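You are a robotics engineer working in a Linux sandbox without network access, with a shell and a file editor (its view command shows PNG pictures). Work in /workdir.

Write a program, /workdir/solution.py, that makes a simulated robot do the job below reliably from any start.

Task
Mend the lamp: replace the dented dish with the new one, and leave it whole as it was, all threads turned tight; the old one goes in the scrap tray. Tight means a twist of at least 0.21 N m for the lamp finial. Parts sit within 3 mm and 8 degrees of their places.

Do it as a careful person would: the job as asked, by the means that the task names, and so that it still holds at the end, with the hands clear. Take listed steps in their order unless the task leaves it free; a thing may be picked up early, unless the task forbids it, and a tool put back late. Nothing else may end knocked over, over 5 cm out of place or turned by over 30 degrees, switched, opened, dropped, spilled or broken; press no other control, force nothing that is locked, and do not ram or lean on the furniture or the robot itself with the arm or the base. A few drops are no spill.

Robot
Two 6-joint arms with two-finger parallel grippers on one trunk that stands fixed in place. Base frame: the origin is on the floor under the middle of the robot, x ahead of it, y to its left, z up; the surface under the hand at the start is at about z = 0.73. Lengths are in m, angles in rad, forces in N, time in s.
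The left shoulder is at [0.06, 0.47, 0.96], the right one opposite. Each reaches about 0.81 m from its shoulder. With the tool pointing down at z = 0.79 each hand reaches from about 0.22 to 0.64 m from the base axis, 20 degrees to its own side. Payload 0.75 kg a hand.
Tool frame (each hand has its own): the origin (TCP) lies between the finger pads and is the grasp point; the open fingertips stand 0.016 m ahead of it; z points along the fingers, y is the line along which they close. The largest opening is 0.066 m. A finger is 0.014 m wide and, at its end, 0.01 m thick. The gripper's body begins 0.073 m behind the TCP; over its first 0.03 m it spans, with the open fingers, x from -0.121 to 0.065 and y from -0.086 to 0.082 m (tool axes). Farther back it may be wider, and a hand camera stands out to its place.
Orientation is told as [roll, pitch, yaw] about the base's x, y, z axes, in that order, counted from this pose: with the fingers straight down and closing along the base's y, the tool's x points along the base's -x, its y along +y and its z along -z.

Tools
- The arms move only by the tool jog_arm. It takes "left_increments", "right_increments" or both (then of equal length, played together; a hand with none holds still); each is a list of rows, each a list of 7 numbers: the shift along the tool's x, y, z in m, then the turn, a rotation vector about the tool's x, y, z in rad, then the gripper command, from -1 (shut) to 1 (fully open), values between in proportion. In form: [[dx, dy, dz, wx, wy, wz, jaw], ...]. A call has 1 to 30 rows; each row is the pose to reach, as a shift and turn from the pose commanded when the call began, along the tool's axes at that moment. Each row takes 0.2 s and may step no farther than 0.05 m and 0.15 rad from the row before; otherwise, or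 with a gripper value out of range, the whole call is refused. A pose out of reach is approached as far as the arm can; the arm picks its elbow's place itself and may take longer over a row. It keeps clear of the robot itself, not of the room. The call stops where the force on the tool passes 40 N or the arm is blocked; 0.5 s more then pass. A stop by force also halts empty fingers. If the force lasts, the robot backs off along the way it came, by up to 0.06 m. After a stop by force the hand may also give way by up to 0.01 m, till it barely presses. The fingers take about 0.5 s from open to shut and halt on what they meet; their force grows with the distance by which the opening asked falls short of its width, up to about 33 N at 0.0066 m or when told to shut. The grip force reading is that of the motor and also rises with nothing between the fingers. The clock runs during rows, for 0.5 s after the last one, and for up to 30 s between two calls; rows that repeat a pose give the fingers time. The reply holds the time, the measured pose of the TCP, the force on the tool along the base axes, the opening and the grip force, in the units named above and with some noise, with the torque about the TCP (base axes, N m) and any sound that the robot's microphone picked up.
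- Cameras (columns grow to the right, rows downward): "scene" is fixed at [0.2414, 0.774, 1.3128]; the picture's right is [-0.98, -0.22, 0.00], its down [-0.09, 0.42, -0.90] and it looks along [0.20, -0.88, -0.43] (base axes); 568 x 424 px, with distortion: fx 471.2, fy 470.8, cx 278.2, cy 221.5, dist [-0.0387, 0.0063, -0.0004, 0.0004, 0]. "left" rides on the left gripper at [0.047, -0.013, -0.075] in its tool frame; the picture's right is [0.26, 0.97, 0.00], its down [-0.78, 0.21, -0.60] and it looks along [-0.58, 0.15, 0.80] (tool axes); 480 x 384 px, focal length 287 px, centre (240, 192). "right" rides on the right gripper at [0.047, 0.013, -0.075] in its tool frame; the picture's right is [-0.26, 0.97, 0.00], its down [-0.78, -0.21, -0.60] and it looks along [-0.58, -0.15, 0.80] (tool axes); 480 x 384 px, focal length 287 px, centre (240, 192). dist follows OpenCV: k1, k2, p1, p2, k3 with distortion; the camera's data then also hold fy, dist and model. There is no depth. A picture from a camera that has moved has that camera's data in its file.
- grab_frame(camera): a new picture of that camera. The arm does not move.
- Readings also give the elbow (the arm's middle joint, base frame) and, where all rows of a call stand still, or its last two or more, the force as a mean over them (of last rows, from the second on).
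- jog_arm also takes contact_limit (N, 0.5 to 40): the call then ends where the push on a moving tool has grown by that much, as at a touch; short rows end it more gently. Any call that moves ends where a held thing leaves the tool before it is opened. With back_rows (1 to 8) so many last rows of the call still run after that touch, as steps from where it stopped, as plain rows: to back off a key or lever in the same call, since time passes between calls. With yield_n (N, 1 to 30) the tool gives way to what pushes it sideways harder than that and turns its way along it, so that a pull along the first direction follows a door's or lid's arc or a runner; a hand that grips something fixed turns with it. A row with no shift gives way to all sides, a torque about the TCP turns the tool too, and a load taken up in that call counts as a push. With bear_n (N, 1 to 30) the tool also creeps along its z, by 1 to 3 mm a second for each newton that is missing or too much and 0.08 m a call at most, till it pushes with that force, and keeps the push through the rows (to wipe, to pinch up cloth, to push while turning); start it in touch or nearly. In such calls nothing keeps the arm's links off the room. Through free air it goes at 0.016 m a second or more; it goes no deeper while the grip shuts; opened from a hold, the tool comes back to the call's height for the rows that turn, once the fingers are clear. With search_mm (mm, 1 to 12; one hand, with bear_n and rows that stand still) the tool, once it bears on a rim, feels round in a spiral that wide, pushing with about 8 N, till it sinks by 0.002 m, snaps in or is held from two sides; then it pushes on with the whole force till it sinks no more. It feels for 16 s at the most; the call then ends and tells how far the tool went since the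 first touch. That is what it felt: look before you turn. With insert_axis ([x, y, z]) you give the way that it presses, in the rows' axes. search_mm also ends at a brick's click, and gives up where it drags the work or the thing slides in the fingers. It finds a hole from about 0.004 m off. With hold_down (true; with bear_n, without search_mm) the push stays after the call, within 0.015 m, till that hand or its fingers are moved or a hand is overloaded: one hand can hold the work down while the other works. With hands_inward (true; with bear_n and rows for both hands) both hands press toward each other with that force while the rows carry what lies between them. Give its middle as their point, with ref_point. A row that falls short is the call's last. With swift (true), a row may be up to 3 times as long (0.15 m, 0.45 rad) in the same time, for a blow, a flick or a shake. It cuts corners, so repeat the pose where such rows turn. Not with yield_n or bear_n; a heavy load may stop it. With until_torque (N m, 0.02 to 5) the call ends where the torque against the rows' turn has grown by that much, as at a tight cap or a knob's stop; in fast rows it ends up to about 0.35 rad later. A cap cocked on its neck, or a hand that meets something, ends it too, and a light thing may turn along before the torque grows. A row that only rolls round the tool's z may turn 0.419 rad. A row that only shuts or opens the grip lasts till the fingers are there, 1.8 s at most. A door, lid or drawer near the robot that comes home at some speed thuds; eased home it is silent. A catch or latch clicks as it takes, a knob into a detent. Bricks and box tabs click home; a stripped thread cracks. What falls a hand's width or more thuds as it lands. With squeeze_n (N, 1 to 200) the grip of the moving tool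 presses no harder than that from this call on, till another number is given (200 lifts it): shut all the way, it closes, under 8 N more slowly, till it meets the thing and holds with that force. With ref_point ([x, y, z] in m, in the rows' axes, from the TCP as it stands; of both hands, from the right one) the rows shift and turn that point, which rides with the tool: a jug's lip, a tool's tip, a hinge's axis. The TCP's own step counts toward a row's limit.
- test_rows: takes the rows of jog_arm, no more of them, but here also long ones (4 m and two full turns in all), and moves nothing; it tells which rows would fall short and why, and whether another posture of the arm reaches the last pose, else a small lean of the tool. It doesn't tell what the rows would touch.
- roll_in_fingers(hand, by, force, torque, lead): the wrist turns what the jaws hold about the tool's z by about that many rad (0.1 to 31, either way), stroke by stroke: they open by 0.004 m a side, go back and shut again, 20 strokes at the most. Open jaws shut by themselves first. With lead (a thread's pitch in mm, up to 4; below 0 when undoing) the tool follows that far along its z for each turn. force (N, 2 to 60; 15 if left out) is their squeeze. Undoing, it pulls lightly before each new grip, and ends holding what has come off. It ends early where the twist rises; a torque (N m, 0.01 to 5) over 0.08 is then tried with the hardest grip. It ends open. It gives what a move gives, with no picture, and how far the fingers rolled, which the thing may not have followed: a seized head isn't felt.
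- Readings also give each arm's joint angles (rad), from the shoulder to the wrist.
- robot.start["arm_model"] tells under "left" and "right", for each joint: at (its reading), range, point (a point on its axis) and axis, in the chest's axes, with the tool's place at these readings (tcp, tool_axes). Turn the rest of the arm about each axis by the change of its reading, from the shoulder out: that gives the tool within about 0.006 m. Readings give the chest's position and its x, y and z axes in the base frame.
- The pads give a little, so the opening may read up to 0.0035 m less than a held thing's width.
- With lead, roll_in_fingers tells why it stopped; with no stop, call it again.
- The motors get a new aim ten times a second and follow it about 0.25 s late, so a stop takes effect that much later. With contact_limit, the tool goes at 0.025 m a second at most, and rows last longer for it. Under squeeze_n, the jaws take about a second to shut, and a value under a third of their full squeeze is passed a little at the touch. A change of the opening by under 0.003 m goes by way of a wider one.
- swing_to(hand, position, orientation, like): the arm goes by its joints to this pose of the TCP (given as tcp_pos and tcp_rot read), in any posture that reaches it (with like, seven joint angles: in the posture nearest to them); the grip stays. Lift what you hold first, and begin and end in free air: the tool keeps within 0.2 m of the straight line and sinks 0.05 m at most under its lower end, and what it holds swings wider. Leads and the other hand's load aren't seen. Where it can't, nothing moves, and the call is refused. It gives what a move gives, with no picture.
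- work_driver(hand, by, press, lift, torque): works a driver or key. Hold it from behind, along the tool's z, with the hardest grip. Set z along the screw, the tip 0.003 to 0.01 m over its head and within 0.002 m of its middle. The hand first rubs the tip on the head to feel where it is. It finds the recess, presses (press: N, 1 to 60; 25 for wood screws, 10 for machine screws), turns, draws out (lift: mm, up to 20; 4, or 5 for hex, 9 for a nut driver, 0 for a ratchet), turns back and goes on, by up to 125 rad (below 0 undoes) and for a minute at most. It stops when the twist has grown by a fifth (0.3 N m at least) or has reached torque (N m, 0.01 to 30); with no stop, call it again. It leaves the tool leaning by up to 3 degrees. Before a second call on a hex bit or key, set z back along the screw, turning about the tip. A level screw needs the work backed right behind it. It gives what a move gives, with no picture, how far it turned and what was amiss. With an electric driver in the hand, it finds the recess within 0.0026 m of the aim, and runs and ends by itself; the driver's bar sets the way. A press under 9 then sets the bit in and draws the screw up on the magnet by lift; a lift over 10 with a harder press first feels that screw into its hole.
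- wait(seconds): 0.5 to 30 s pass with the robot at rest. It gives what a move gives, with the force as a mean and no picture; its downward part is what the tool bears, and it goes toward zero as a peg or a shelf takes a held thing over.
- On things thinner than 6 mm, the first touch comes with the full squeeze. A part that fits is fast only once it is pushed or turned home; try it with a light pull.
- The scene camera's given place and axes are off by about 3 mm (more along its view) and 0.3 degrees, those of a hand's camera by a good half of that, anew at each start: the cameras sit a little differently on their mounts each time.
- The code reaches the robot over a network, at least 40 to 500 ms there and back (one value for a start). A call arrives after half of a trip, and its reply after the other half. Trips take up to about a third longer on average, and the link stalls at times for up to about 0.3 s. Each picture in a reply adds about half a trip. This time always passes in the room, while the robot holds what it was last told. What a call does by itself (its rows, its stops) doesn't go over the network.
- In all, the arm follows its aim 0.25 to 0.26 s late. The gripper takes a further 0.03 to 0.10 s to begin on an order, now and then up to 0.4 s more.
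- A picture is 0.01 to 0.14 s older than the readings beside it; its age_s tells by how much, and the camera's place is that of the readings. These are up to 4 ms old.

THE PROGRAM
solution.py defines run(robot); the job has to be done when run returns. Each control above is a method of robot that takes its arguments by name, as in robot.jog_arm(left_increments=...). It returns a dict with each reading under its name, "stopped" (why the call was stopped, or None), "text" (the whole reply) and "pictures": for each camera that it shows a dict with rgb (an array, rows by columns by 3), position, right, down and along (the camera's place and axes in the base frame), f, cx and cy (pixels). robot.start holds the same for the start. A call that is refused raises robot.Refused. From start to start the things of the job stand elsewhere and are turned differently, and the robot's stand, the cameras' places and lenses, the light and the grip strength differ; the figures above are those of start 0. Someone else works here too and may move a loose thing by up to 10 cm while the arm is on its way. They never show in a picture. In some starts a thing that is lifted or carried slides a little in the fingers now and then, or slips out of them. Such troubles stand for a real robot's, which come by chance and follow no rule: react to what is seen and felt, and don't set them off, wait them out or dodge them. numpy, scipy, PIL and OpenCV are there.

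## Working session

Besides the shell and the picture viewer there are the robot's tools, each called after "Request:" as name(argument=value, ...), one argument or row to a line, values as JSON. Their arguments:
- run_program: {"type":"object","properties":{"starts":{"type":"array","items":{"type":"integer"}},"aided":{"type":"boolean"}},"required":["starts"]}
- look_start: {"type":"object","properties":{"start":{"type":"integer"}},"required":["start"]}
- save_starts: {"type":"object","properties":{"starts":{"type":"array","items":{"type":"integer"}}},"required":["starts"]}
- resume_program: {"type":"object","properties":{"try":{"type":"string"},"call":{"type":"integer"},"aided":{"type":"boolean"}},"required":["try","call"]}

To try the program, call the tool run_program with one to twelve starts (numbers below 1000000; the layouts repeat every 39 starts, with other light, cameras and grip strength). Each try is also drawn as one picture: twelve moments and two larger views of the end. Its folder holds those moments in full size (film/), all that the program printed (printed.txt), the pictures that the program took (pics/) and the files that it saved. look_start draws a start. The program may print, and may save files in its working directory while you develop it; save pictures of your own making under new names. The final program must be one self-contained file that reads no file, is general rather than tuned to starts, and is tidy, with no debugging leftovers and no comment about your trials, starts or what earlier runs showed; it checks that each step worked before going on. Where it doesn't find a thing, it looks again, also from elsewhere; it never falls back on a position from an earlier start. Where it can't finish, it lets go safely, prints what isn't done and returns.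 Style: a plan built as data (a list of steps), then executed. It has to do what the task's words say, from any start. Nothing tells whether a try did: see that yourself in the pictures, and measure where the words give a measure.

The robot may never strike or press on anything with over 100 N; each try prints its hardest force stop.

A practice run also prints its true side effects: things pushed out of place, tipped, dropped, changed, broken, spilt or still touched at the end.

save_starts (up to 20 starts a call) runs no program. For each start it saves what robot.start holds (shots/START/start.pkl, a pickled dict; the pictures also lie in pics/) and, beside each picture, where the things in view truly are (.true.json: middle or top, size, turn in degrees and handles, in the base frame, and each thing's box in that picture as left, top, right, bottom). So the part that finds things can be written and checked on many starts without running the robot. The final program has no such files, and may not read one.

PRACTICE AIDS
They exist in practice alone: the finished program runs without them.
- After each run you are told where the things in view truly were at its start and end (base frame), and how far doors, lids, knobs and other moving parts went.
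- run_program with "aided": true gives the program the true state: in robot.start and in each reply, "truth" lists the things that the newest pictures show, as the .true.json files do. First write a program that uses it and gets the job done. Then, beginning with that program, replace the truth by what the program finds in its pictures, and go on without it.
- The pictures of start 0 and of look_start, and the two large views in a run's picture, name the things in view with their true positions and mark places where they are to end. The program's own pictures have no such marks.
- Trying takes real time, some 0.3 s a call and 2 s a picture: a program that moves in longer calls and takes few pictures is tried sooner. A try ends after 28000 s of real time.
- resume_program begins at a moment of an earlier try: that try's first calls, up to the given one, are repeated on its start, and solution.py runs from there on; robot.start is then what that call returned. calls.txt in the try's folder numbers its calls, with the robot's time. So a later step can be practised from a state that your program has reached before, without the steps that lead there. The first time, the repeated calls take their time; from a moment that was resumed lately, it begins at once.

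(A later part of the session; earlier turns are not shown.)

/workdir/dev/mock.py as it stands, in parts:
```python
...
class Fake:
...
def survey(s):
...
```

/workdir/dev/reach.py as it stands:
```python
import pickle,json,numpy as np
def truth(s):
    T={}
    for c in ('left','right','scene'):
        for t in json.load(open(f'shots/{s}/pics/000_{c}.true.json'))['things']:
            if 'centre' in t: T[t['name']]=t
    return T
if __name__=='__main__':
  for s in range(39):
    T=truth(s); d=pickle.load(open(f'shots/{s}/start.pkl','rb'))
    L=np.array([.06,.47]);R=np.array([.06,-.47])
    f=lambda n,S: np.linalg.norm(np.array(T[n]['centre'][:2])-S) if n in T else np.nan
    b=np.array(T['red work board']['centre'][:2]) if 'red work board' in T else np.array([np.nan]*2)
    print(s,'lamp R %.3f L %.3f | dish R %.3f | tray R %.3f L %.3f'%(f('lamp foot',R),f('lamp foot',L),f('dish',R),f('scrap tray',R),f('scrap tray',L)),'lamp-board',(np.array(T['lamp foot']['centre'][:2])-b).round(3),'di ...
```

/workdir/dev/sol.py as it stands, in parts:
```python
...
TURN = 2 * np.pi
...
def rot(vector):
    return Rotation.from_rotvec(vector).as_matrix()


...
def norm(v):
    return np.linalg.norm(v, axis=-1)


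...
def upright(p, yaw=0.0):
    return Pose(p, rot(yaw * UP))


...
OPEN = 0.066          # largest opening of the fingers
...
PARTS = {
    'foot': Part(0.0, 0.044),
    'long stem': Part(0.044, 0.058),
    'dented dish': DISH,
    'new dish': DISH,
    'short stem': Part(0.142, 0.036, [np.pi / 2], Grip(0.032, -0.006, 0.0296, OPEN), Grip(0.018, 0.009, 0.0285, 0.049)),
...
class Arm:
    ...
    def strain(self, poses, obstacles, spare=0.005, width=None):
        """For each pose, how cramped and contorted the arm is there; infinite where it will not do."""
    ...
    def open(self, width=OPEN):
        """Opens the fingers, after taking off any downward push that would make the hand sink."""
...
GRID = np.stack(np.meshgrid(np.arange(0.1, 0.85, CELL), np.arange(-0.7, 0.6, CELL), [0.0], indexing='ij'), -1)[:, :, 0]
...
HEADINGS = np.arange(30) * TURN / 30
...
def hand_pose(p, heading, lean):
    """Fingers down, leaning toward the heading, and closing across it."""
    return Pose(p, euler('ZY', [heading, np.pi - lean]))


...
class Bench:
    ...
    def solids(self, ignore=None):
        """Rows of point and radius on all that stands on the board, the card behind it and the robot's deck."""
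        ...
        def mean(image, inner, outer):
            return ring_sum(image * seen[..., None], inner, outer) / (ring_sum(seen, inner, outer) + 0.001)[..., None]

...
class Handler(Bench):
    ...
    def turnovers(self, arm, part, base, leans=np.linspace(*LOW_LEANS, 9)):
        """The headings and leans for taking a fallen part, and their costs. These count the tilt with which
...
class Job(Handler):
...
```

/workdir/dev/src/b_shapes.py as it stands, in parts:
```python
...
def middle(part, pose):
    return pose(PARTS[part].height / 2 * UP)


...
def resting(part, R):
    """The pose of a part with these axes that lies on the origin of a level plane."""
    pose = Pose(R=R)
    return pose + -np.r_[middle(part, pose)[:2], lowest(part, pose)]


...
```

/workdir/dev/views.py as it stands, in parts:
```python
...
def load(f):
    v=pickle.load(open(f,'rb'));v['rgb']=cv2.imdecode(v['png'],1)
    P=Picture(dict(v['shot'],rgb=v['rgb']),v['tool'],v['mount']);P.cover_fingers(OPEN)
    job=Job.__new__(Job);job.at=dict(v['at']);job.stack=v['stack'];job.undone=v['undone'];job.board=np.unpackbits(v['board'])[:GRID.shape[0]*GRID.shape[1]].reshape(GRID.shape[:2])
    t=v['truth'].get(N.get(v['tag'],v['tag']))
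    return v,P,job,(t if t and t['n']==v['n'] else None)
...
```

```bash
cd /workdir; cat dev/mock.py; cat dev/exp5.py; cat dev/driver.py; cat dev/harness.py; cat dev/build.sh; cat dev/ed.py
```

```text
import sys,pickle,time,traceback; sys.path.insert(0,'/workdir/dev')
import numpy as np,sol
from sol import *
from reach import truth
np.set_printoptions(precision=2,suppress=True,linewidth=200)
class Fake:
    class Refused(Exception): pass
    def __init__(s,n):
        s.start=pickle.load(open(f'shots/{n}/start.pkl','rb'));s.r={k:v for k,v in s.start.items() if k.startswith(('left_','right_'))};s.r['stopped']=None;s.t=0;s.n=0;s.pics=0;s.mingap=1
    def jog_arm(s,**kw):
        side='left' if 'left_increments' in kw else 'right';rows=np.array(kw[side+'_increments']);assert 1<=len(rows)<=30
        prev=Pose()
        for w in rows:
            P=Pose(w[:3],rot(w[3:6]));d=prev.inv@P;prev=P
            assert norm(d.p)<=.05 and norm(rotvec(d.R))<=(.419 if not w[:5].any() else .15),(d.p,rotvec(d.R))
        T=Pose(s.r[side+'_tcp_pos'],euler('xyz',s.r[side+'_tcp_rot'])@FINGERS_DOWN)@P
        arm=getattr(s.job,side);job=s.job
        if 'bear_n' in kw and arm.load:
            b=T(arm.load_pose.p);floor=job.seat(arm.load).p[2] if norm((b-job.at['lamp'].p)[:2])<.01 else .745
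            if arm.load=='finial' and floor>.8: floor=.947
            T=T+(-min(b[2]-floor,.0032*len(rows)+.008)*UP)
        s.r=dict(s.r);s.r[side+'_tcp_pos']=T.p;s.r[side+'_tcp_rot']=Rotation.from_matrix(T.R@FINGERS_DOWN).as_euler('xyz')
        if rows[-1,6]>-1: s.r[side+'_width']=(rows[-1,6]+1)/2*OPEN
        s.r[side+'_wrist_torque']=-T.z*(.4 if job.undone<=0 else 0)
        s.t+=.2*len(rows)+1;s.n+=1;return s.r
    def wait(s,seconds): return s.r
Arm.aim_for=lambda s,q:q
def picture(s,**k): s.robot.pics+=1
Arm.picture=picture
def look(s,arm,name,picture=None,scopes=None):
    if picture is None: arm.picture()
    return True
Bench.look=look
def grasp(s,arm,part,sq): arm.shut(sq);arm.robot.r[arm.side+'_width']=grip_of(part,s.home(part)[1]).width;return True
Handler.grasp=grasp
Handler.check_hold=lambda s,arm:arm.picture() or 1
Handler.check_top=lambda s,a,p:p in s.stack or s.stack.append(p) or True
Bench.board_view=lambda s,p:(s.board,0*s.board)
def survey(s):
    T=s.T
    s.at={'lamp':upright([*T['lamp foot']['centre'][:2],.745],np.radians(T['lamp foot']['yaw']-18)),'tray':upright([*T['scrap tray']['centre'][:2],.745]),'new dish':upright([*T['dish']['centre'][:2],.745],np.radians(T['dish']['yaw']-18))}
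    s.board=np.uint8((np.abs(GRID[...,:2]-T['red work board']['centre'][:2])<[.175,.36]).all(-1))
    for a in s.arms: a.move(a.tool+max(1.1-a.tool.p[2],.005)*UP)
    for a in sorted(s.arms,key=lambda a:abs(a.tool.p[1])):
        if abs(a.tool.p[1])<.17: s.go_to(a,OVERVIEWS[0])
    for v in OVERVIEWS[:2]:
        for a in s.arms: s.go_to(a,v)
lift=Handler.lift
sd=Handler.set_down
def sd2(s,arm,base):
    place=base.p
    s.notes.append('[%.2f %.2f gap %d]'%(*place[:2],1000*min(norm((place-p.p)[:2])-PATCH[n][0]-PATCH[arm.load][0] for n,p in s.at.items())));sd(s,arm,base)
Handler.set_down=sd2
def lift2(s,arm,part):
    s.notes.append('%s:%s%.2f'%(part[:3],arm.side[0],np.arccos(min(1,-arm.tool.z[2]))));lift(s,arm,part)
Handler.lift=lift2
fo=Arm.follow
def fo2(s,path,*a,**k):
    if s.load and k.get('relax') and not a and len(path)<5:
        q=np.vstack([np.linspace(a,b,12) for a,b in zip([s.q,*path],path)]);z=s.links(q)[2][:,2]
        if abs(z[0]-z[-1])>.05: s.robot.job.notes.append('^%d'%(1000*(z.max()-max(z[0],z[-1]))))
    return fo(s,path,*a,**k)
Arm.follow=fo2
def sr(s,arm): pass
Handler.sight_rod=sr
if __name__=='__main__':
  for n in map(int,sys.argv[1:]):
    r=Fake(n);job=r.job=Job(r);job.T=truth(n);job.notes=[];t=time.time()
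    try:
        survey(job)
        for _,step,*a in PLAN[1:]: step(job,*a)
        print(n,'ok t=%d calls=%d pics=%d cpu=%d'%(r.t,r.n,r.pics,time.time()-t),*job.notes,flush=True)
    except Trouble as e: print(n,'FAIL',step.__name__,a,e,*job.notes,{k:v.p[:2] for k,v in job.at.items()},flush=True)
    except KeyError as e: print(n,'no truth',e)
import sys,os,traceback; sys.path.insert(0,'/workdir/dev')
import harness as H, sol
from sol import *
N={'new dish':'dish','collar':'lotus collar','finial':'lamp finial'}
def traced(name):
    f=getattr(sol.Job,name)
    def g(s,*a,**k):
        H.say('>>',name,*[getattr(x,'side',x) for x in a if isinstance(x,(str,sol.Arm))]);return f(s,*a,**k)
    setattr(sol.Job,name,g)
def run(robot):
    n=int(os.getcwd().split('start')[-1])
    H.install(sol); robot=H.Spy(robot); job=H.S['job']=Job(robot);rng=np.random.default_rng(n)
    for name in 'recover review_top find inspect stand_up pick park set_down onto_rod onto_thread check_top'.split(): traced(name)
    P=lambda *a:(H.say('PRINT',*a),print(H.S['n'],*a));sol.print=P
    gone=set();miss=job.missing;job.missing=lambda:[p for p in miss() if p not in gone]
    def state(part):
        t=H.T[N.get(part,part)];return '%s tilt %s (call %d)'%(t['centre'],t['tilt'],t['n'])
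    def recover(part):
        first=True
        for k in range(4):
            H.finish(job)
            try: job.recover();P('RECOVERED',part,state(part),'in stack' if part in job.stack else '');return True
            except Trouble as e: P('recover failed:',e,state(part))
        gone.add(part);job.astray.discard(part);P('GAVE UP',part)
    def tumble(part):
        arm=job.call(job.best_way(part,[job.home(part)],job.arms,[.7,.8])[0]);job.take(arm,part,leans=[.7,.8])
        place=next(job.free_places('new dish',[arm]))[1]
        poses=[hand_pose(place+(.075+.04*rng.random()+.03*('dish' in part))*UP,h,-.45) for h in HEADINGS]
        job.travel(arm,cheapest(poses,arm.strain(poses,job.solids()),'tumble'));arm.load=None;arm.open();arm.jog(np.zeros((5,6)))
    try:
        job.survey()
        if n%39 in (28,16,22,11,31):
            for rep,least in enumerate((0,.4)):
                arm=job.turner();cl=Job.choose_lean
                job.choose_lean=lambda arm,l=0.0,spare=.022:cl(job,arm,max(l,least),spare)
                job.round_finial(arm);job.regrip(arm,-np.pi,FIRM);arm.press_down(8,.01);job.swing(arm,1.4,**arm.pressing(8));arm.open()
                arm.move(job.stand_off(arm,'finial','lamp',arm.tool))
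                H.say('===== tighten the finial');job.tighten()
            job.stand_back()
        else:
            for part in ['finial','collar','short stem','dented dish']:
                try:
                    if part=='dented dish': tumble(part)
                    else:
                        H.S['slip']=rng.uniform(.1,.22);job.set_aside(part)
                except Trouble as e: P(part,e)
                H.S['slip']=None
                if not recover(part): continue
                if part=='dented dish': job.scrap(part);P('SCRAPPED',state(part));break
                job.set_aside(part)
                try: tumble(part)
                except Trouble as e: P('tumble',e)
                recover(part)
    except Exception: traceback.print_exc(file=sys.stdout)
    H.finish(job)
import sys,os,traceback,pickle,json; sys.path.insert(0,'/workdir/dev')
import numpy as np
import harness as H, sol
def layout(robot):
    L=json.load(open('/workdir/dev/layouts.json'))
    v=np.r_[robot.start['left_tcp_pos'],robot.start['right_tcp_pos']]
    return int(np.argmin(np.abs(np.array(L)-v).sum(1)))
def run(robot):
    n=layout(robot);cfg=json.load(open('/workdir/dev/slips.json'));slips=dict(cfg.get(str(n),{}))
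    H.install(sol); robot=H.Spy(robot); jobs=[]
    H.say('layout',n,slips,os.getcwd())
    init=sol.Job.__init__
    def keep(s,r): init(s,r); jobs.append(s);H.S['job']=s
    sol.Job.__init__=keep
    att=sol.attempt;names=[p[0] for p in sol.PLAN]
    def attempt(robot,name,*a):
        H.say('=====',name); H.finish(jobs[0]); H.save_state(jobs[0])
        H.S['slip']=slips.pop(str(names.index(name)),None) if name in names else None
        return att(robot,name,*a)
    sol.attempt=attempt
    def traced(name):
        f=getattr(sol.Job,name)
        def g(s,*a,**k):
            H.say('>>',name,*[getattr(x,'side',x) for x in a if isinstance(x,(str,sol.Arm))]);return f(s,*a,**k)
        setattr(sol.Job,name,g)
    for name in 'recover review_top find inspect stand_up pick park set_down onto_rod onto_thread check_top'.split(): traced(name)
    sol.print=lambda *a:(H.say('PRINT',*a),print(H.S['n'],*a))
    try: sol.run(robot)
    except Exception: traceback.print_exc(file=sys.stdout)
    H.finish(jobs[0])
"""dev only: logs replies, pictures and fits"""
import sys,os,pickle,time,traceback; sys.path.insert(0,'/workdir/dev')
import numpy as np,cv2
np.set_printoptions(precision=1,suppress=True,linewidth=200)
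LOG=[];T={};S={'n':0,'t':0,'pic':0}
OUT=[]
def say(*a):
    if not OUT: OUT.append(open('dev.txt','a'))
    print('%3d %5.0f'%(S['n'],S['t']),*a,flush=True,file=OUT[0])
class Spy:
    def __init__(s,robot): s._r=robot;s.start=robot.start;s.Refused=robot.Refused;s.note(robot.start)
    def note(s,r):
        S['t']=r.get('time_s',S['t'])
        for t in r.get('truth',[]):
            if 'centre' in t:
                o=T.get(t['name'])
                if o and t['name'] in('lamp foot','scrap tray') and np.linalg.norm(np.subtract(o['centre'],t['centre']))>.01: say('TRUTH MOVED',t['name'],o['centre'],t['centre'])
                T[t['name']]=dict(t,n=S['n'])
    def slip(s,kw):
        key=next(k for k in kw if k.endswith('_increments'));rows=kw[key]
        if S.get('slip') is None or not getattr(S['job'],key[:-11]).load or 'bear_n' in kw: return None
        p=np.zeros(3)
        for i,row in enumerate(rows):
            S['slip']-=np.linalg.norm(np.array(row[:3])-p);p=np.array(row[:3])
            if S['slip']<0:
                more=(rows[i:]+[rows[-1]]*3)[:3]
                kw[key]=rows[:min(i,27)]+[r[:6]+[1.0] for r in more];S['slip']=None
                return key
    def __getattr__(s,k):
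        f=getattr(s._r,k)
        def g(**kw):
            cut=s.slip(kw) if k=='jog_arm' else None
            r=f(**kw);S['n']+=1;s.note(r)
            if cut:
                LOG.append((S['n'],k,kw,{a:b for a,b in r.items() if a!='pictures'}));say('INJECTED slip',r['text'][-60:].replace('\n',' ') if 'thud' in r['text'] else '')
                kw={cut:[[0,0,0,0,0,0,-1]]};r=f(**kw);S['n']+=1;r['stopped']='the held thing left the tool (injected)'
            LOG.append((S['n'],k,kw,{a:b for a,b in r.items() if a!='pictures'}))
            if k=='grab_frame': S['pic']=S['n']
            if r.get('stopped'): say('STOP',r['stopped'][:110])
            ex=[l for l in r['text'].split('\n') if not l.startswith(('stops so far','left_','right_','chest','time_s','left joints','right joints','taken','stopped','truth','head pan'))]
            if ex and k!='grab_frame': say('TEXT',str(ex)[:200])
            return r
        return g
FITS=[]
def draw(P,model,pose,txt=''):
    im=P.rgb[:,:,::-1].copy();im[P.free==0]=im[P.free==0]//2+np.array([50,0,0],'u1')
    F=P.outline(model,pose,4.0)
    if len(F):
        _,uv,_=P.lines(F,pose)
        for u in uv[np.abs(uv).max(1)<1000]: cv2.circle(im,tuple(np.round(u*8).astype(int)),4,(0,255,0),-1,cv2.LINE_AA,3)
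    cv2.putText(im,txt,(3,378),0,.5,(0,255,255),1);return im
def install(sol):
    os.makedirs('fits',exist_ok=True)
    orig=sol.Picture.search
    def label(model):
        return '+'.join(next((n for n,v in sol.SHAPES.items() if any(x is sh for x in v)),'fingers')[:6] for sh,_ in model if not isinstance(sh,sol.Bowl)).replace(' ','')
    def search(P,model,priors,spread,*a,**k):
        t=time.time();fit=orig(P,model,priors,spread,*a,**k);lab=label(model)
        desc=[(next(((n,i) for n,v in sol.SHAPES.items() for i,x in enumerate(v) if x is sh),None),lv) for sh,lv in model]
        FITS.append(dict(pic=S['pic'],model=desc,tool=(P.tool.p,P.tool.R),camera=(P.camera.p,P.camera.R),priors=[(p.p,p.R) for p in priors],spread=spread,fit=(fit.pose.p,fit.pose.R,fit.score,fit.count),free=cv2.imencode('.png',P.free)[1],truth=dict(T)))
        if fit.score>.3: cv2.imwrite('fits/%03d_%03d_%s.jpg'%(S['pic'],len(FITS),lab),draw(P,model,fit.pose,'%d %s %.2f %d'%(S['pic'],lab,fit.score,fit.count)))
        if fit.score>.4 or len(priors)==1: say('  fit',lab,'%.2f'%fit.score,fit.count,'d',(fit.pose.p-priors[0].p)*1000,np.degrees(sol.rotvec(fit.pose.R@priors[0].R.T)),'%.1fs'%(time.time()-t))
        return fit
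    sol.Picture.search=search
    acc=sol.Job.accept
    N={'lamp':('lamp foot',.1015),'tray':('scrap tray',.012),'new dish':('dish',.02),'dented dish':('dented dish',.02),'short stem':('short stem',.018),'collar':('lotus collar',.009),'finial':('lamp finial',.026)}
    def accept(job,arm,picture,name,fit):
        acc(job,arm,picture,name,fit);t=T.get(N[name][0])
        say(' seen',arm.side[0],name,(job.at[name].p*1000).round(1),'err',(job.at[name].p+[0,0,N[name][1]]-t['centre'])*1000 if t else None,'E',np.degrees(sol.rotvec(arm.true_turn)))
    sol.Job.accept=accept
    sr=sol.Job.sight_rod
    def sight_rod(job,arm):
        sr(job,arm);t=T.get(N[arm.load][0]);c=T.get('lamp foot')
        say(' off_tip',arm.load,job.off_tip(arm)*1000,'true',(np.subtract(t['centre'],c['centre'])-[0,0,N[arm.load][1]+.1015])*1000 if t and c else None)
    sol.Job.sight_rod=sight_rod
def finish(job=None):
    pickle.dump((LOG,FITS),open('log.pkl','wb'))
    if job is not None: cv2.imwrite('bare.png',(job.board*(255-128*job.taken)).astype('u1')[::-1,::-1])

def save_state(job):
    os.makedirs('state',exist_ok=True)
    keep=[(a,a.robot,a.reply) for a in job.arms]
    for a in job.arms: a.robot=None;a.reply={k:v for k,v in a.reply.items() if k!='pictures'}
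    pickle.dump(job,open('state/%03d.pkl'%S['n'],'wb'))
    for a,r,rep in keep: a.robot=r;a.reply=rep
def load_state(path,robot):
    job=pickle.load(open(path,'rb'))
    for a in job.arms: a.robot=robot
    return job

def dump_view(job,arm,tag):
    shot=arm.robot.grab_frame(camera=arm.side)['pictures'][arm.side]
    import sol
    arm.as_read=sol.camera_pose(shot)@arm.given_mount.inv
    os.makedirs('views',exist_ok=True)
    pickle.dump(dict(png=cv2.imencode('.png',shot['rgb'])[1],shot={k:shot[k] for k in('f','cx','cy')},tool=arm.tool,mount=arm.mount,side=arm.side,at=dict(job.at),stack=list(job.stack),undone=job.undone,board=np.packbits(job.board),truth=dict(T),n=S['n'],tag=tag),open('views/%03d.pkl'%S['n'],'wb'))
#!/bin/bash
cd /workdir/dev; cat src/*.py > sol.py
def sub(p,*pairs):
    p='/workdir/dev/src/'+p;s=open(p).read()
    for a,b in pairs:
        if isinstance(a,tuple):
            i=s.index(a[0]);j=s.index(a[1],i) if a[1] else len(s);s=s[:i]+b+s[j:]
        else:
            assert s.count(a)==1,(p,a,s.count(a));s=s.replace(a,b)
    open(p,'w').write(s)
```

```bash
cd /workdir; cat dev/sum.py; ls runs | tail -60; cat dev/layouts.json | head -c 1500
```

```text
"""summary of runs: prints, stops, end truth"""
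import sys,pickle,re,numpy as np
for d in sys.argv[1:]:
    try: LOG,FITS=pickle.load(open(d+'/log.pkl','rb'))
    except Exception as e: print(d,e);continue
    T0,T={},{}
    for n,k,kw,r in LOG:
        for t in r.get('truth',[]):
            if 'centre' in t: T0.setdefault(t['name'],t);T[t['name']]=t
    f0,f=T0.get('lamp foot'),T.get('lamp foot')
    print('==',d,'calls',len(LOG),'t %.0f'%LOG[-1][3].get('time_s',0),'walk',(np.subtract(f['centre'],f0['centre'])*1000).round()[:2] if f else '',f and f['yaw']-f0['yaw'])
    for l in open(d+'/dev.txt'):
        if 'PRINT' in l and 'is mended' not in l or 'STOP' in l and 'torque grew' not in l or 'TEXT' in l and 'sound' in l or 'MOVED' in l: print('   ',l.rstrip()[:170])
    s=open(d+'/printed.txt').read()
    if 'Traceback' in s: print(s[s.index('Traceback'):][-900:])
025_start59
025_start62
025_start74
026_start48
027_start41
027_start48
027_start49
027_start53
027_start59
027_start62
028_start16
028_start41
028_start48
028_start49
028_start59
028_start62
029_start1
029_start16
029_start22
029_start25
029_start48
029_start7
030_start0
030_start10
030_start12
030_start13
030_start14
030_start15
030_start2
030_start3
030_start4
030_start5
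030_start6
030_start9
031_start120
031_start121
032_start0
032_start10
032_start11
032_start12
032_start16
032_start2
032_start22
032_start25
032_start28
032_start3
032_start31
032_start5
033_start11
033_start13
033_start14
033_start15
033_start16
033_start22
033_start27
033_start28
033_start31
033_start4
033_start6
033_start9
[[0.2772, 0.0801, 1.0679, 0.3648, -0.2789, 1.0692], [0.304, 0.1809, 1.1066, 0.2667, -0.1101, 1.0978], [0.2667, 0.2328, 1.1674, 0.2805, -0.0671, 1.0679], [0.2845, 0.0463, 1.067, 0.3536, -0.2226, 1.0684], [0.2731, 0.0942, 1.0682, 0.2625, -0.1208, 1.0686], [0.2875, 0.0199, 1.067, 0.4114, -0.3325, 1.0688], [0.2763, 0.0831, 1.0678, 0.3086, -0.1726, 1.1151], [0.2741, 0.09, 1.0683, 0.3094, -0.1706, 1.108], [0.2806, 0.0679, 1.0936, 0.2812, -0.2153, 1.1215], [0.2833, 0.0536, 1.0672, 0.3539, -0.3241, 1.1126], [0.2727, 0.095, 1.0679, 0.3323, -0.2531, 1.0691], [0.3179, 0.1537, 1.0687, 0.2678, -0.108, 1.0682], [0.2846, 0.0487, 1.0675, 0.353, -0.2916, 1.0951], [0.283, 0.0577, 1.0675, 0.3059, -0.1753, 1.0688], [0.2879, 0.0134, 1.0669, 0.3859, -0.3749, 1.0695], [0.2837, 0.0528, 1.0673, 0.3089, -0.1711, 1.0685], [0.3186, 0.1526, 1.0679, 0.2665, -0.1112, 1.0685], [0.2995, 0.1883, 1.0901, 0.2868, -0.0345, 1.0669], [0.2693, 0.1066, 1.1041, 0.2636, -0.1184, 1.0684], [0.2766, 0.0831, 1.0675, 0.3186, -0.1522, 1.0684], [0.2847, 0.0485, 1.0673, 0.4235, -0.3762, 1.0689], [0.2882, 0.0121, 1.0669, 0.3366, -0.248, 1.0895], [0.2836, 0.0537, 1.0677, 0.3518, -0.225, 1.0688], [0.2854, 0.0414, 1.0668, 0.3359, -0.2486, 1.0694], [0.2798, 0.2172, 1.146, 0.2862, -0.0375, 1.0674], [0.2706, 0.1025, 1.1152, 0.2732, -0.0935, 1.0678], [0.3168, 0.156, 1.0684, 0.3039, -0.179, 1.0692], [0.2869, 0.0291, 1.0669, 0.3056, -0.2856, 1.1728], [0.2824, 0.0586, 1.0968, 0.3125, -0.1651, 1.0688], [0.317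, 0.1563, 1.0683, 0.2677, -0.
```

```bash
cd /workdir; grep -l "left the tool" runs/*/dev.txt | while read f; do grep -H "STOP.*left the tool" $f | grep -v injected; done | cut -c1-170; grep -H "slipped" runs/031*/printed.txt
```

```text
runs/022_start22/dev.txt:247   598 STOP stopped in row 4 (right hand): the held thing left the tool; the commanded pose is now the measured one
runs/022_start35/dev.txt:273   618 STOP stopped in row 13 (right hand): the held thing left the tool; the commanded pose is now the measured one
runs/022_start8/dev.txt:660  1515 STOP stopped in row 1 (right hand): the held thing left the tool; the commanded pose is now the measured one
runs/022_start9/dev.txt:101   235 STOP stopped in row 8 (right hand): the held thing left the tool; the commanded pose is now the measured one
runs/025_start45/dev.txt:120   266 STOP stopped in row 8 (right hand): the held thing left the tool; the commanded pose is now the measured one
runs/025_start53/dev.txt:264   562 STOP stopped in row 8 (right hand): the held thing left the tool; the commanded pose is now the measured one
runs/027_start49/dev.txt:248   410 STOP stopped in row 5 (right hand): the held thing left the tool; the commanded pose is now the measured one
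runs/029_start7/dev.txt:361   852 STOP stopped in row 18 (left hand): the held thing left the tool; the commanded pose is now the measured one
runs/032_start0/dev.txt:135   347 STOP stopped in row 10 (right hand): the held thing left the tool; the commanded pose is now the measured one
runs/032_start11/dev.txt:435  1065 STOP stopped in row 10 (left hand): the held thing left the tool; the commanded pose is now the measured one
runs/033_start15/dev.txt:132   326 STOP stopped in row 18 (right hand): the held thing left the tool; the commanded pose is now the measured one
runs/033_start9/dev.txt:101   224 STOP stopped in row 11 (right hand): the held thing left the tool; the commanded pose is now the measured one
runs/033_start9/dev.txt:141   302 STOP stopped in row 8 (right hand): the held thing left the tool; the commanded pose is now the measured one
runs/031_start121/printed.txt:Could not put on the short stem: the short stem slipped out of the fingers
```

```bash
cd /workdir; for r in runs/033_start{4,6,9,13,14,15,27} runs/032_start{0,3,5,10,12,2}; do echo == $r; grep -E "PRINT" $r/dev.txt | cut -c1-190 | uniq -f3 ; done
```

```text
== runs/033_start4
 94   219 PRINT finial the finial slipped out of the fingers
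104   244 PRINT RECOVERED finial [0.408, -0.1, 0.771] tilt 0 (call 104) 
152   365 PRINT RECOVERED finial [0.474, -0.169, 0.771] tilt 0 (call 152) 
163   392 PRINT collar the collar slipped out of the fingers
173   420 PRINT recover failed: there is no way to get at the collar [0.417, -0.096, 0.754] tilt 180 (call 173)
180   437 PRINT recover failed: there is no way to get at the collar [0.417, -0.096, 0.754] tilt 180 (call 180)
187   449 PRINT recover failed: there is no way to get at the collar [0.417, -0.096, 0.754] tilt 180 (call 187)
194   462 PRINT recover failed: there is no way to get at the collar [0.417, -0.096, 0.754] tilt 180 (call 194)
194   462 PRINT GAVE UP collar
206   488 PRINT short stem the short stem slipped out of the fingers
218   523 PRINT recover failed: there is no way to get at the short stem [0.375, -0.119, 0.76] tilt 90 (call 218)
225   540 PRINT recover failed: there is no way to get at the short stem [0.375, -0.119, 0.76] tilt 90 (call 225)
232   552 PRINT recover failed: there is no way to get at the short stem [0.375, -0.119, 0.76] tilt 90 (call 232)
239   564 PRINT recover failed: there is no way to get at the short stem [0.375, -0.119, 0.76] tilt 90 (call 239)
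239   564 PRINT GAVE UP short stem
268   667 PRINT RECOVERED dented dish [0.42, 0.02, 0.765] tilt 0 (call 268) 
298   724 PRINT SCRAPPED [0.459, 0.271, 0.769] tilt 0 (call 298)
== runs/033_start6
108   251 PRINT finial the finial slipped out of the fingers
133   307 PRINT recover failed: the finial is nowhere to be seen [0.465, -0.079, 0.759] tilt 120 (call 133)
158   360 PRINT recover failed: the finial is nowhere to be seen [0.465, -0.079, 0.759] tilt 120 (call 158)
183   415 PRINT recover failed: the finial is nowhere to be seen [0.465, -0.079, 0.759] tilt 120 (call 183)
208   467 PRINT recover failed: the finial is nowhere to be seen [0.465, -0.079, 0.759] tilt 120 (call 208)
208   467 PRINT GAVE UP finial
225   505 PRINT collar the collar slipped out of the fingers
235   531 PRINT RECOVERED collar [0.501, -0.077, 0.754] tilt 0 (call 235) 
263   598 PRINT RECOVERED collar [0.532, -0.169, 0.754] tilt 0 (call 263) 
275   630 PRINT short stem the short stem slipped out of the fingers
285   661 PRINT recover failed: there is no way to get at the short stem [0.486, -0.186, 0.76] tilt 90 (call 285)
292   678 PRINT recover failed: there is no way to get at the short stem [0.486, -0.186, 0.76] tilt 90 (call 292)
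299   691 PRINT recover failed: there is no way to get at the short stem [0.486, -0.186, 0.76] tilt 90 (call 299)
306   704 PRINT recover failed: there is no way to get at the short stem [0.486, -0.186, 0.76] tilt 90 (call 306)
306   704 PRINT GAVE UP short stem
322   747 PRINT dented dish the dented dish slipped out of the fingers
330   766 PRINT RECOVERED dented dish [0.386, -0.038, 0.867] tilt 0 (call 330) in stack
357   836 PRINT SCRAPPED [0.465, 0.259, 0.769] tilt 0 (call 357)
== runs/033_start9
101   224 PRINT finial the finial slipped out of the fingers
111   246 PRINT recover failed: there is no way to get at the finial [0.429, -0.257, 0.757] tilt 100 (call 111)
118   261 PRINT recover failed: there is no way to get at the finial [0.429, -0.257, 0.757] tilt 100 (call 118)
125   272 PRINT recover failed: there is no way to get at the finial [0.429, -0.257, 0.757] tilt 100 (call 125)
132   284 PRINT recover failed: there is no way to get at the finial [0.429, -0.257, 0.757] tilt 100 (call 132)
132   284 PRINT GAVE UP finial
141   302 PRINT collar the collar slipped out of the fingers
148   312 PRINT RECOVERED collar [0.361, -0.139, 0.932] tilt 0 (call 148) in stack
191   410 PRINT RECOVERED collar [0.336, -0.39, 0.754] tilt 0 (call 191) 
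206   444 PRINT short stem the short stem slipped out of the fingers
213   457 PRINT RECOVERED short stem [0.361, -0.138, 0.905] tilt 0 (call 213) in stack
279   621 PRINT RECOVERED short stem [0.459, -0.403, 0.763] tilt 0 (call 279) 
307   707 PRINT RECOVERED dented dish [0.292, -0.044, 0.765] tilt 0 (call 307) 
340   790 PRINT SCRAPPED [0.466, 0.146, 0.769] tilt 0 (call 340)
== runs/033_start13
 96   245 PRINT finial the finial slipped out of the fingers
108   282 PRINT recover failed: there is no way to get at the finial [0.41, -0.145, 0.757] tilt 100 (call 108)
115   299 PRINT recover failed: there is no way to get at the finial [0.41, -0.145, 0.757] tilt 100 (call 115)
122   312 PRINT recover failed: there is no way to get at the finial [0.41, -0.145, 0.757] tilt 100 (call 122)
129   326 PRINT recover failed: there is no way to get at the finial [0.41, -0.145, 0.757] tilt 100 (call 129)
129   326 PRINT GAVE UP finial
140   352 PRINT collar the collar slipped out of the fingers
150   382 PRINT RECOVERED collar [0.378, -0.163, 0.754] tilt 0 (call 150) 
150   382 PRINT tumble there is no way to carry the collar
157   399 PRINT RECOVERED collar [0.378, -0.163, 0.754] tilt 0 (call 157) 
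170   430 PRINT short stem the short stem slipped out of the fingers
182   476 PRINT RECOVERED short stem [0.344, -0.124, 0.763] tilt 0 (call 182) 
182   476 PRINT tumble there is no way to carry the short stem
189   494 PRINT RECOVERED short stem [0.344, -0.124, 0.763] tilt 0 (call 189) 
217   602 PRINT RECOVERED dented dish [0.292, -0.042, 0.765] tilt 0 (call 217) 
253   695 PRINT SCRAPPED [0.368, 0.148, 0.769] tilt 0 (call 253)
== runs/033_start14
 87   223 PRINT finial the finial slipped out of the fingers
140   366 PRINT RECOVERED finial [0.44, -0.341, 0.771] tilt 0 (call 140) 
188   493 PRINT RECOVERED finial [0.442, -0.347, 0.771] tilt 0 (call 188) 
198   521 PRINT collar the collar slipped out of the fingers
208   548 PRINT recover failed: there is no way to get at the collar [0.314, -0.254, 0.754] tilt 0 (call 208)
215   564 PRINT recover failed: there is no way to get at the collar [0.314, -0.254, 0.754] tilt 0 (call 215)
222   577 PRINT recover failed: there is no way to get at the collar [0.314, -0.254, 0.754] tilt 0 (call 222)
229   590 PRINT recover failed: there is no way to get at the collar [0.314, -0.254, 0.754] tilt 0 (call 229)
229   590 PRINT GAVE UP collar
239   616 PRINT short stem the short stem slipped out of the fingers
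251   656 PRINT RECOVERED short stem [0.32, -0.259, 0.781] tilt 0 (call 251) 
318   862 PRINT RECOVERED short stem [0.548, -0.399, 0.763] tilt 180 (call 318) 
342   956 PRINT RECOVERED dented dish [0.306, 0.009, 0.02] tilt 0 (call 342) 
== runs/033_start15
 89   211 PRINT finial the finial slipped out of the fingers
101   242 PRINT RECOVERED finial [0.412, -0.162, 0.771] tilt 0 (call 101) 
132   326 PRINT recover failed: the finial slipped out of the fingers [0.442, -0.17, 0.757] tilt 100 (call 132)
164   401 PRINT RECOVERED finial [0.434, -0.196, 0.771] tilt 0 (call 164) 
176   431 PRINT collar the collar slipped out of the fingers
189   468 PRINT recover failed: there is no way to get at the collar [0.429, -0.072, 0.754] tilt 180 (call 189)
196   486 PRINT recover failed: there is no way to get at the collar [0.429, -0.072, 0.754] tilt 180 (call 196)
203   500 PRINT recover failed: there is no way to get at the collar [0.429, -0.072, 0.754] tilt 180 (call 203)
210   513 PRINT recover failed: there is no way to get at the collar [0.429, -0.072, 0.754] tilt 180 (call 210)
210   513 PRINT GAVE UP collar
221   538 PRINT short stem the short stem slipped out of the fingers
228   552 PRINT RECOVERED short stem [0.34, -0.048, 0.905] tilt 0 (call 228) in stack
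291   713 PRINT RECOVERED short stem [0.536, -0.157, 0.763] tilt 180 (call 291) 
319   816 PRINT RECOVERED dented dish [0.55, -0.033, 0.765] tilt 0 (call 319) 
== runs/033_start27
101   238 PRINT finial the finial slipped out of the fingers
111   262 PRINT RECOVERED finial [0.527, -0.261, 0.771] tilt 0 (call 111) 
153   376 PRINT RECOVERED finial [0.466, -0.29, 0.771] tilt 0 (call 153) 
165   406 PRINT collar the collar slipped out of the fingers
225   608 PRINT RECOVERED collar [0.52, -0.35, 0.754] tilt 0 (call 225) 
251   683 PRINT RECOVERED collar [0.345, -0.009, 0.754] tilt 0 (call 251) 
264   719 PRINT short stem the short stem slipped out of the fingers
289   776 PRINT recover failed: the short stem is nowhere to be seen [0.41, -0.137, 0.884] tilt 20 (call 289)
314   837 PRINT recover failed: the short stem is nowhere to be seen [0.41, -0.137, 0.884] tilt 20 (call 314)
339   896 PRINT recover failed: the short stem is nowhere to be seen [0.41, -0.137, 0.884] tilt 20 (call 339)
364   955 PRINT recover failed: the short stem is nowhere to be seen [0.41, -0.137, 0.884] tilt 20 (call 364)
364   955 PRINT GAVE UP short stem
394  1053 PRINT RECOVERED dented dish [0.558, 0.052, 0.765] tilt 0 (call 394) 
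420  1115 PRINT SCRAPPED [0.416, 0.198, 0.769] tilt 0 (call 420)
== runs/032_start0
 93   231 PRINT Could not unscrew the finial: the finial slipped out of the fingers
135   347 PRINT Could not take off the collar: the collar slipped out of the fingers
158   409 PRINT Could not take off the short stem: the short stem slipped out of the fingers
183   463 PRINT Could not take off the short stem: the short stem is nowhere to be seen
314   752 PRINT Not done: take off the short stem; lay the dented dish in the tray; put on the new dish; put on the short stem; put on the collar; screw on the finial; tighten the finial; ta
== runs/032_start3
116   260 PRINT Could not take off the collar: the collar slipped out of the fingers
128   288 PRINT Could not take off the collar: there is no way to get at the collar
170   358 PRINT Not done: take off the collar; take off the short stem; lay the dented dish in the tray; put on the new dish; put on the short stem; put on the collar; screw on the finial; t
== runs/032_start5
127   308 PRINT Could not take off the short stem: the short stem slipped out of the fingers
194   468 PRINT Could not put on the new dish: the new dish slipped out of the fingers
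246   626 PRINT Could not put on the short stem: the short stem slipped out of the fingers
426  1017 PRINT The lamp is mended.
== runs/032_start10
106   225 PRINT Could not unscrew the finial: the finial slipped out of the fingers
131   275 PRINT Could not unscrew the finial: the finial is nowhere to be seen
262   516 PRINT Not done: unscrew the finial; take off the collar; take off the short stem; lay the dented dish in the tray; put on the new dish; put on the short stem; put on the collar; sc
== runs/032_start12
160   369 PRINT Could not lay the dented dish in the tray: the dented dish slipped out of the fingers
232   556 PRINT Could not put on the short stem: the short stem slipped out of the fingers
293   733 PRINT Could not screw on the finial: the finial slipped out of the fingers
435   999 PRINT The lamp is mended.
== runs/032_start2
 95   218 PRINT Could not take off the collar: the collar slipped out of the fingers
187   416 PRINT Could not put on the new dish: the new dish slipped out of the fingers
239   543 PRINT Could not put on the short stem: the short stem slipped out of the fingers
408   894 PRINT The lamp is mended.
```

```bash
cd /workdir; cat > dev/slipstat.py <<'E'
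import pickle,glob,numpy as np
for d in sorted(glob.glob('runs/0[2-9]*')):
    try: LOG,F=pickle.load(open(d+'/log.pkl','rb'))
    except Exception: continue
    for i,(n,k,kw,r) in enumerate(LOG):
        s=r.get('stopped') or ''
        if 'left the tool' in s and 'injected' not in s:
            side='left' if 'left_increments' in kw else 'right'
            j=i
            while j>0 and not ('squeeze_n' in LOG[j][2] and LOG[j-1][3].get(side+'_width',0)>LOG[j][3].get(side+'_width',0)+.003): j-=1
            g=LOG[j][3]
            print(d,n,'dt %.1f'%(r['time_s']-g['time_s']),'w',g[side+'_width'],'from',np.round(g[side+'_tcp_pos'],3),'moved',np.round(np.subtract(r[side+'_tcp_pos'],g[side+'_tcp_pos']),3),'calls',i-j,'sq',LOG[j][2].get('squeeze_n'))
E
python dev/slipstat.py
```

```text
runs/022_start22 247 dt 12.9 w 0.028 from [ 0.49  -0.101  0.97 ] moved [ 0.003 -0.004  0.064] calls 6 sq 20
runs/022_start35 273 dt 9.3 w 0.026 from [ 0.544 -0.253  0.787] moved [ 0.001 -0.001  0.119] calls 5 sq 20
runs/022_start8 660 dt 5.9 w 0.0271 from [ 0.429 -0.003  0.963] moved [ 0.006 -0.001 -0.001] calls 5 sq 60
runs/022_start9 101 dt 6.8 w 0.0417 from [ 0.344 -0.158  0.945] moved [ 0.067 -0.065  0.027] calls 3 sq 20
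runs/025_start45 120 dt 12.8 w 0.0283 from [ 0.379 -0.051  0.966] moved [ 0.02  -0.003  0.103] calls 6 sq 20
runs/025_start53 264 dt 6.2 w 0.0283 from [ 0.459 -0.355  0.767] moved [-0.077 -0.018  0.141] calls 3 sq 20
runs/027_start49 248 dt 23.3 w 0.0276 from [ 0.402 -0.087  0.965] moved [-0.012 -0.009 -0.011] calls 16 sq 20
runs/029_start7 361 dt 4.3 w 0.026 from [ 0.413 -0.046  0.89 ] moved [-0.001 -0.     0.109] calls 1 sq 20
runs/032_start0 135 dt 8.7 w 0.0417 from [ 0.412 -0.126  0.943] moved [-0.017 -0.138 -0.017] calls 3 sq 20
runs/032_start11 435 dt 2.7 w 0.0279 from [0.312 0.207 0.767] moved [0.001 0.001 0.042] calls 1 sq 20
runs/033_start15 132 dt 10.1 w 0.0281 from [ 0.531 -0.189  0.764] moved [-0.087 -0.011  0.061] calls 3 sq 20
runs/033_start9 101 dt 12.7 w 0.0284 from [ 0.364 -0.145  0.969] moved [ 0.012 -0.047  0.033] calls 5 sq 10
runs/033_start9 141 dt 2.2 w 0.0415 from [ 0.364 -0.146  0.947] moved [-0.    -0.     0.039] calls 1 sq 20
```

```bash
cd /workdir; cp -r dev/src dev/src_bak5; cat > dev/feas.py <<'E'
import sys; sys.path.insert(0,'/workdir/dev')
from mock import *
rng=np.random.default_rng(int(sys.argv[1]))
def any_grip(job,arm,part,base,margin,opening=OPEN):
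    c=middle(part,base);solids=job.solids(part).copy();solids[:,3]=margin-.012
    best=np.inf
    for lean in (-.55,-.4,-.2,0,.3,.6,.8):
        g=[hand_pose(c,h,lean) for h in HEADINGS];g=[p+-.009*p.z for p in g]
        cost=arm.strain(g,solids,.01,opening)+arm.strain([p+-.04*p.z for p in g],solids,.005,opening)
        best=min(best,cost.min())
    return np.isfinite(best)
res=[]
for n in rng.permutation(39)[:14]:
    if n in(32,37): continue
    r=Fake(n);job=r.job=Job(r);job.T=truth(n);job.notes=[];survey(job);job.stack=job.stack[:4]
    for k in range(8):
        part=rng.choice(['finial','collar','short stem']);rad=rng.uniform(.075,.115);b=rng.uniform(0,TURN)
        place=job.at['lamp'].p+rad*np.array([np.cos(b),np.sin(b),0])
        if not job.board.flat[norm((GRID-place)[...,:2]).argmin()]: continue
        tilt=rng.choice([0,PARTS[part].tilts[-1],PARTS[part].tilts[-1]])
        base=job.at[part]=upright(place,rng.uniform(0,TURN))@resting(part,rot([0,tilt,0]))
        row=[]
        for st in (4,2):
            job.stack=['foot','long stem','dented dish','short stem'][:st]
            row.append(any(np.isfinite(min(job.turnovers(a,part,base)[1])) for a in job.arms))
            for m in (.012,.006): row.append(any(any_grip(job,a,part,base,m) for a in job.arms))
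        print(n,part,'%.3f %4.0f tilt %.1f'%(rad,np.degrees(b),tilt),np.int8(row),flush=True);res.append([rad,*row]);del job.at[part]
res=np.array(res)
for a,b in ((.075,.085),(.085,.095),(.095,.115)):
    m=(res[:,0]>a)&(res[:,0]<b);print(a,b,m.sum(),res[m,1:].mean(0))
E
(OMP_NUM_THREADS=1 timeout 550 python dev/feas.py 1 > /tmp/f1.txt &  OMP_NUM_THREADS=1 timeout 550 python dev/feas.py 2 > /tmp/f2.txt; wait); tail -40 /tmp/f1.txt; tail -3 /tmp/f2.txt
```

```text
3 collar 0.098   24 tilt 3.1 [1 0 0 1 1 1]
3 short stem 0.081  354 tilt 0.0 [1 1 1 1 1 1]
3 finial 0.077  230 tilt 1.7 [0 0 1 0 1 1]
3 collar 0.078   98 tilt 0.0 [1 1 1 1 1 1]
3 finial 0.086  102 tilt 1.7 [0 1 1 1 1 1]
3 collar 0.080  290 tilt 3.1 [0 0 0 1 1 1]
28 short stem 0.100   71 tilt 0.0 [1 1 1 1 1 1]
28 finial 0.096  172 tilt 1.7 [1 1 1 1 1 1]
28 short stem 0.106  100 tilt 0.0 [1 1 1 1 1 1]
28 finial 0.087   63 tilt 1.7 [0 0 0 0 1 1]
28 short stem 0.100  179 tilt 1.6 [1 1 1 1 1 1]
28 collar 0.077  298 tilt 3.1 [1 1 1 1 1 1]
28 finial 0.102   58 tilt 1.7 [0 0 1 0 1 1]
28 finial 0.100  137 tilt 1.7 [0 1 1 1 1 1]
19 short stem 0.089  196 tilt 0.0 [0 0 0 1 1 1]
19 short stem 0.114  249 tilt 0.0 [1 1 1 1 1 1]
19 short stem 0.113  292 tilt 1.6 [0 1 1 0 1 1]
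19 collar 0.094  139 tilt 0.0 [0 0 0 1 1 1]
19 short stem 0.079  172 tilt 0.0 [1 0 1 1 1 1]
19 collar 0.114  146 tilt 3.1 [0 0 0 1 1 1]
19 finial 0.094   98 tilt 1.7 [0 1 1 1 1 1]
19 finial 0.113  233 tilt 1.7 [1 1 1 1 1 1]
27 finial 0.084  116 tilt 1.7 [0 1 1 0 1 1]
27 finial 0.089  351 tilt 1.7 [0 0 0 0 1 1]
27 short stem 0.077   33 tilt 1.6 [0 0 0 0 1 1]
27 short stem 0.104  312 tilt 1.6 [0 1 1 0 1 1]
27 collar 0.093  150 tilt 3.1 [0 0 0 1 1 1]
27 finial 0.096   94 tilt 0.0 [1 1 1 1 1 1]
27 collar 0.081   99 tilt 3.1 [1 1 1 1 1 1]
27 finial 0.107  231 tilt 1.7 [0 1 1 0 1 1]
20 short stem 0.083   37 tilt 1.6 [0 0 0 0 0 1]
20 collar 0.097  207 tilt 0.0 [1 0 1 1 1 1]
20 collar 0.097  152 tilt 3.1 [1 0 1 1 1 1]
20 collar 0.084   60 tilt 3.1 [1 1 1 1 1 1]
20 collar 0.105  113 tilt 0.0 [1 1 1 1 1 1]
20 collar 0.081  259 tilt 0.0 [1 0 0 1 1 1]
20 collar 0.114   95 tilt 3.1 [1 1 1 1 1 1]
0.075 0.085 30 [0.43 0.43 0.7  0.6  0.87 0.97]
0.085 0.095 28 [0.14 0.36 0.64 0.5  0.86 0.96]
0.095 0.115 49 [0.53 0.71 0.84 0.82 0.98 1.  ]
0.075 0.085 24 [0.38 0.46 0.71 0.54 0.83 0.96]
0.085 0.095 29 [0.45 0.55 0.72 0.62 0.86 0.97]
0.095 0.115 47 [0.45 0.64 0.79 0.77 0.91 0.96]
```

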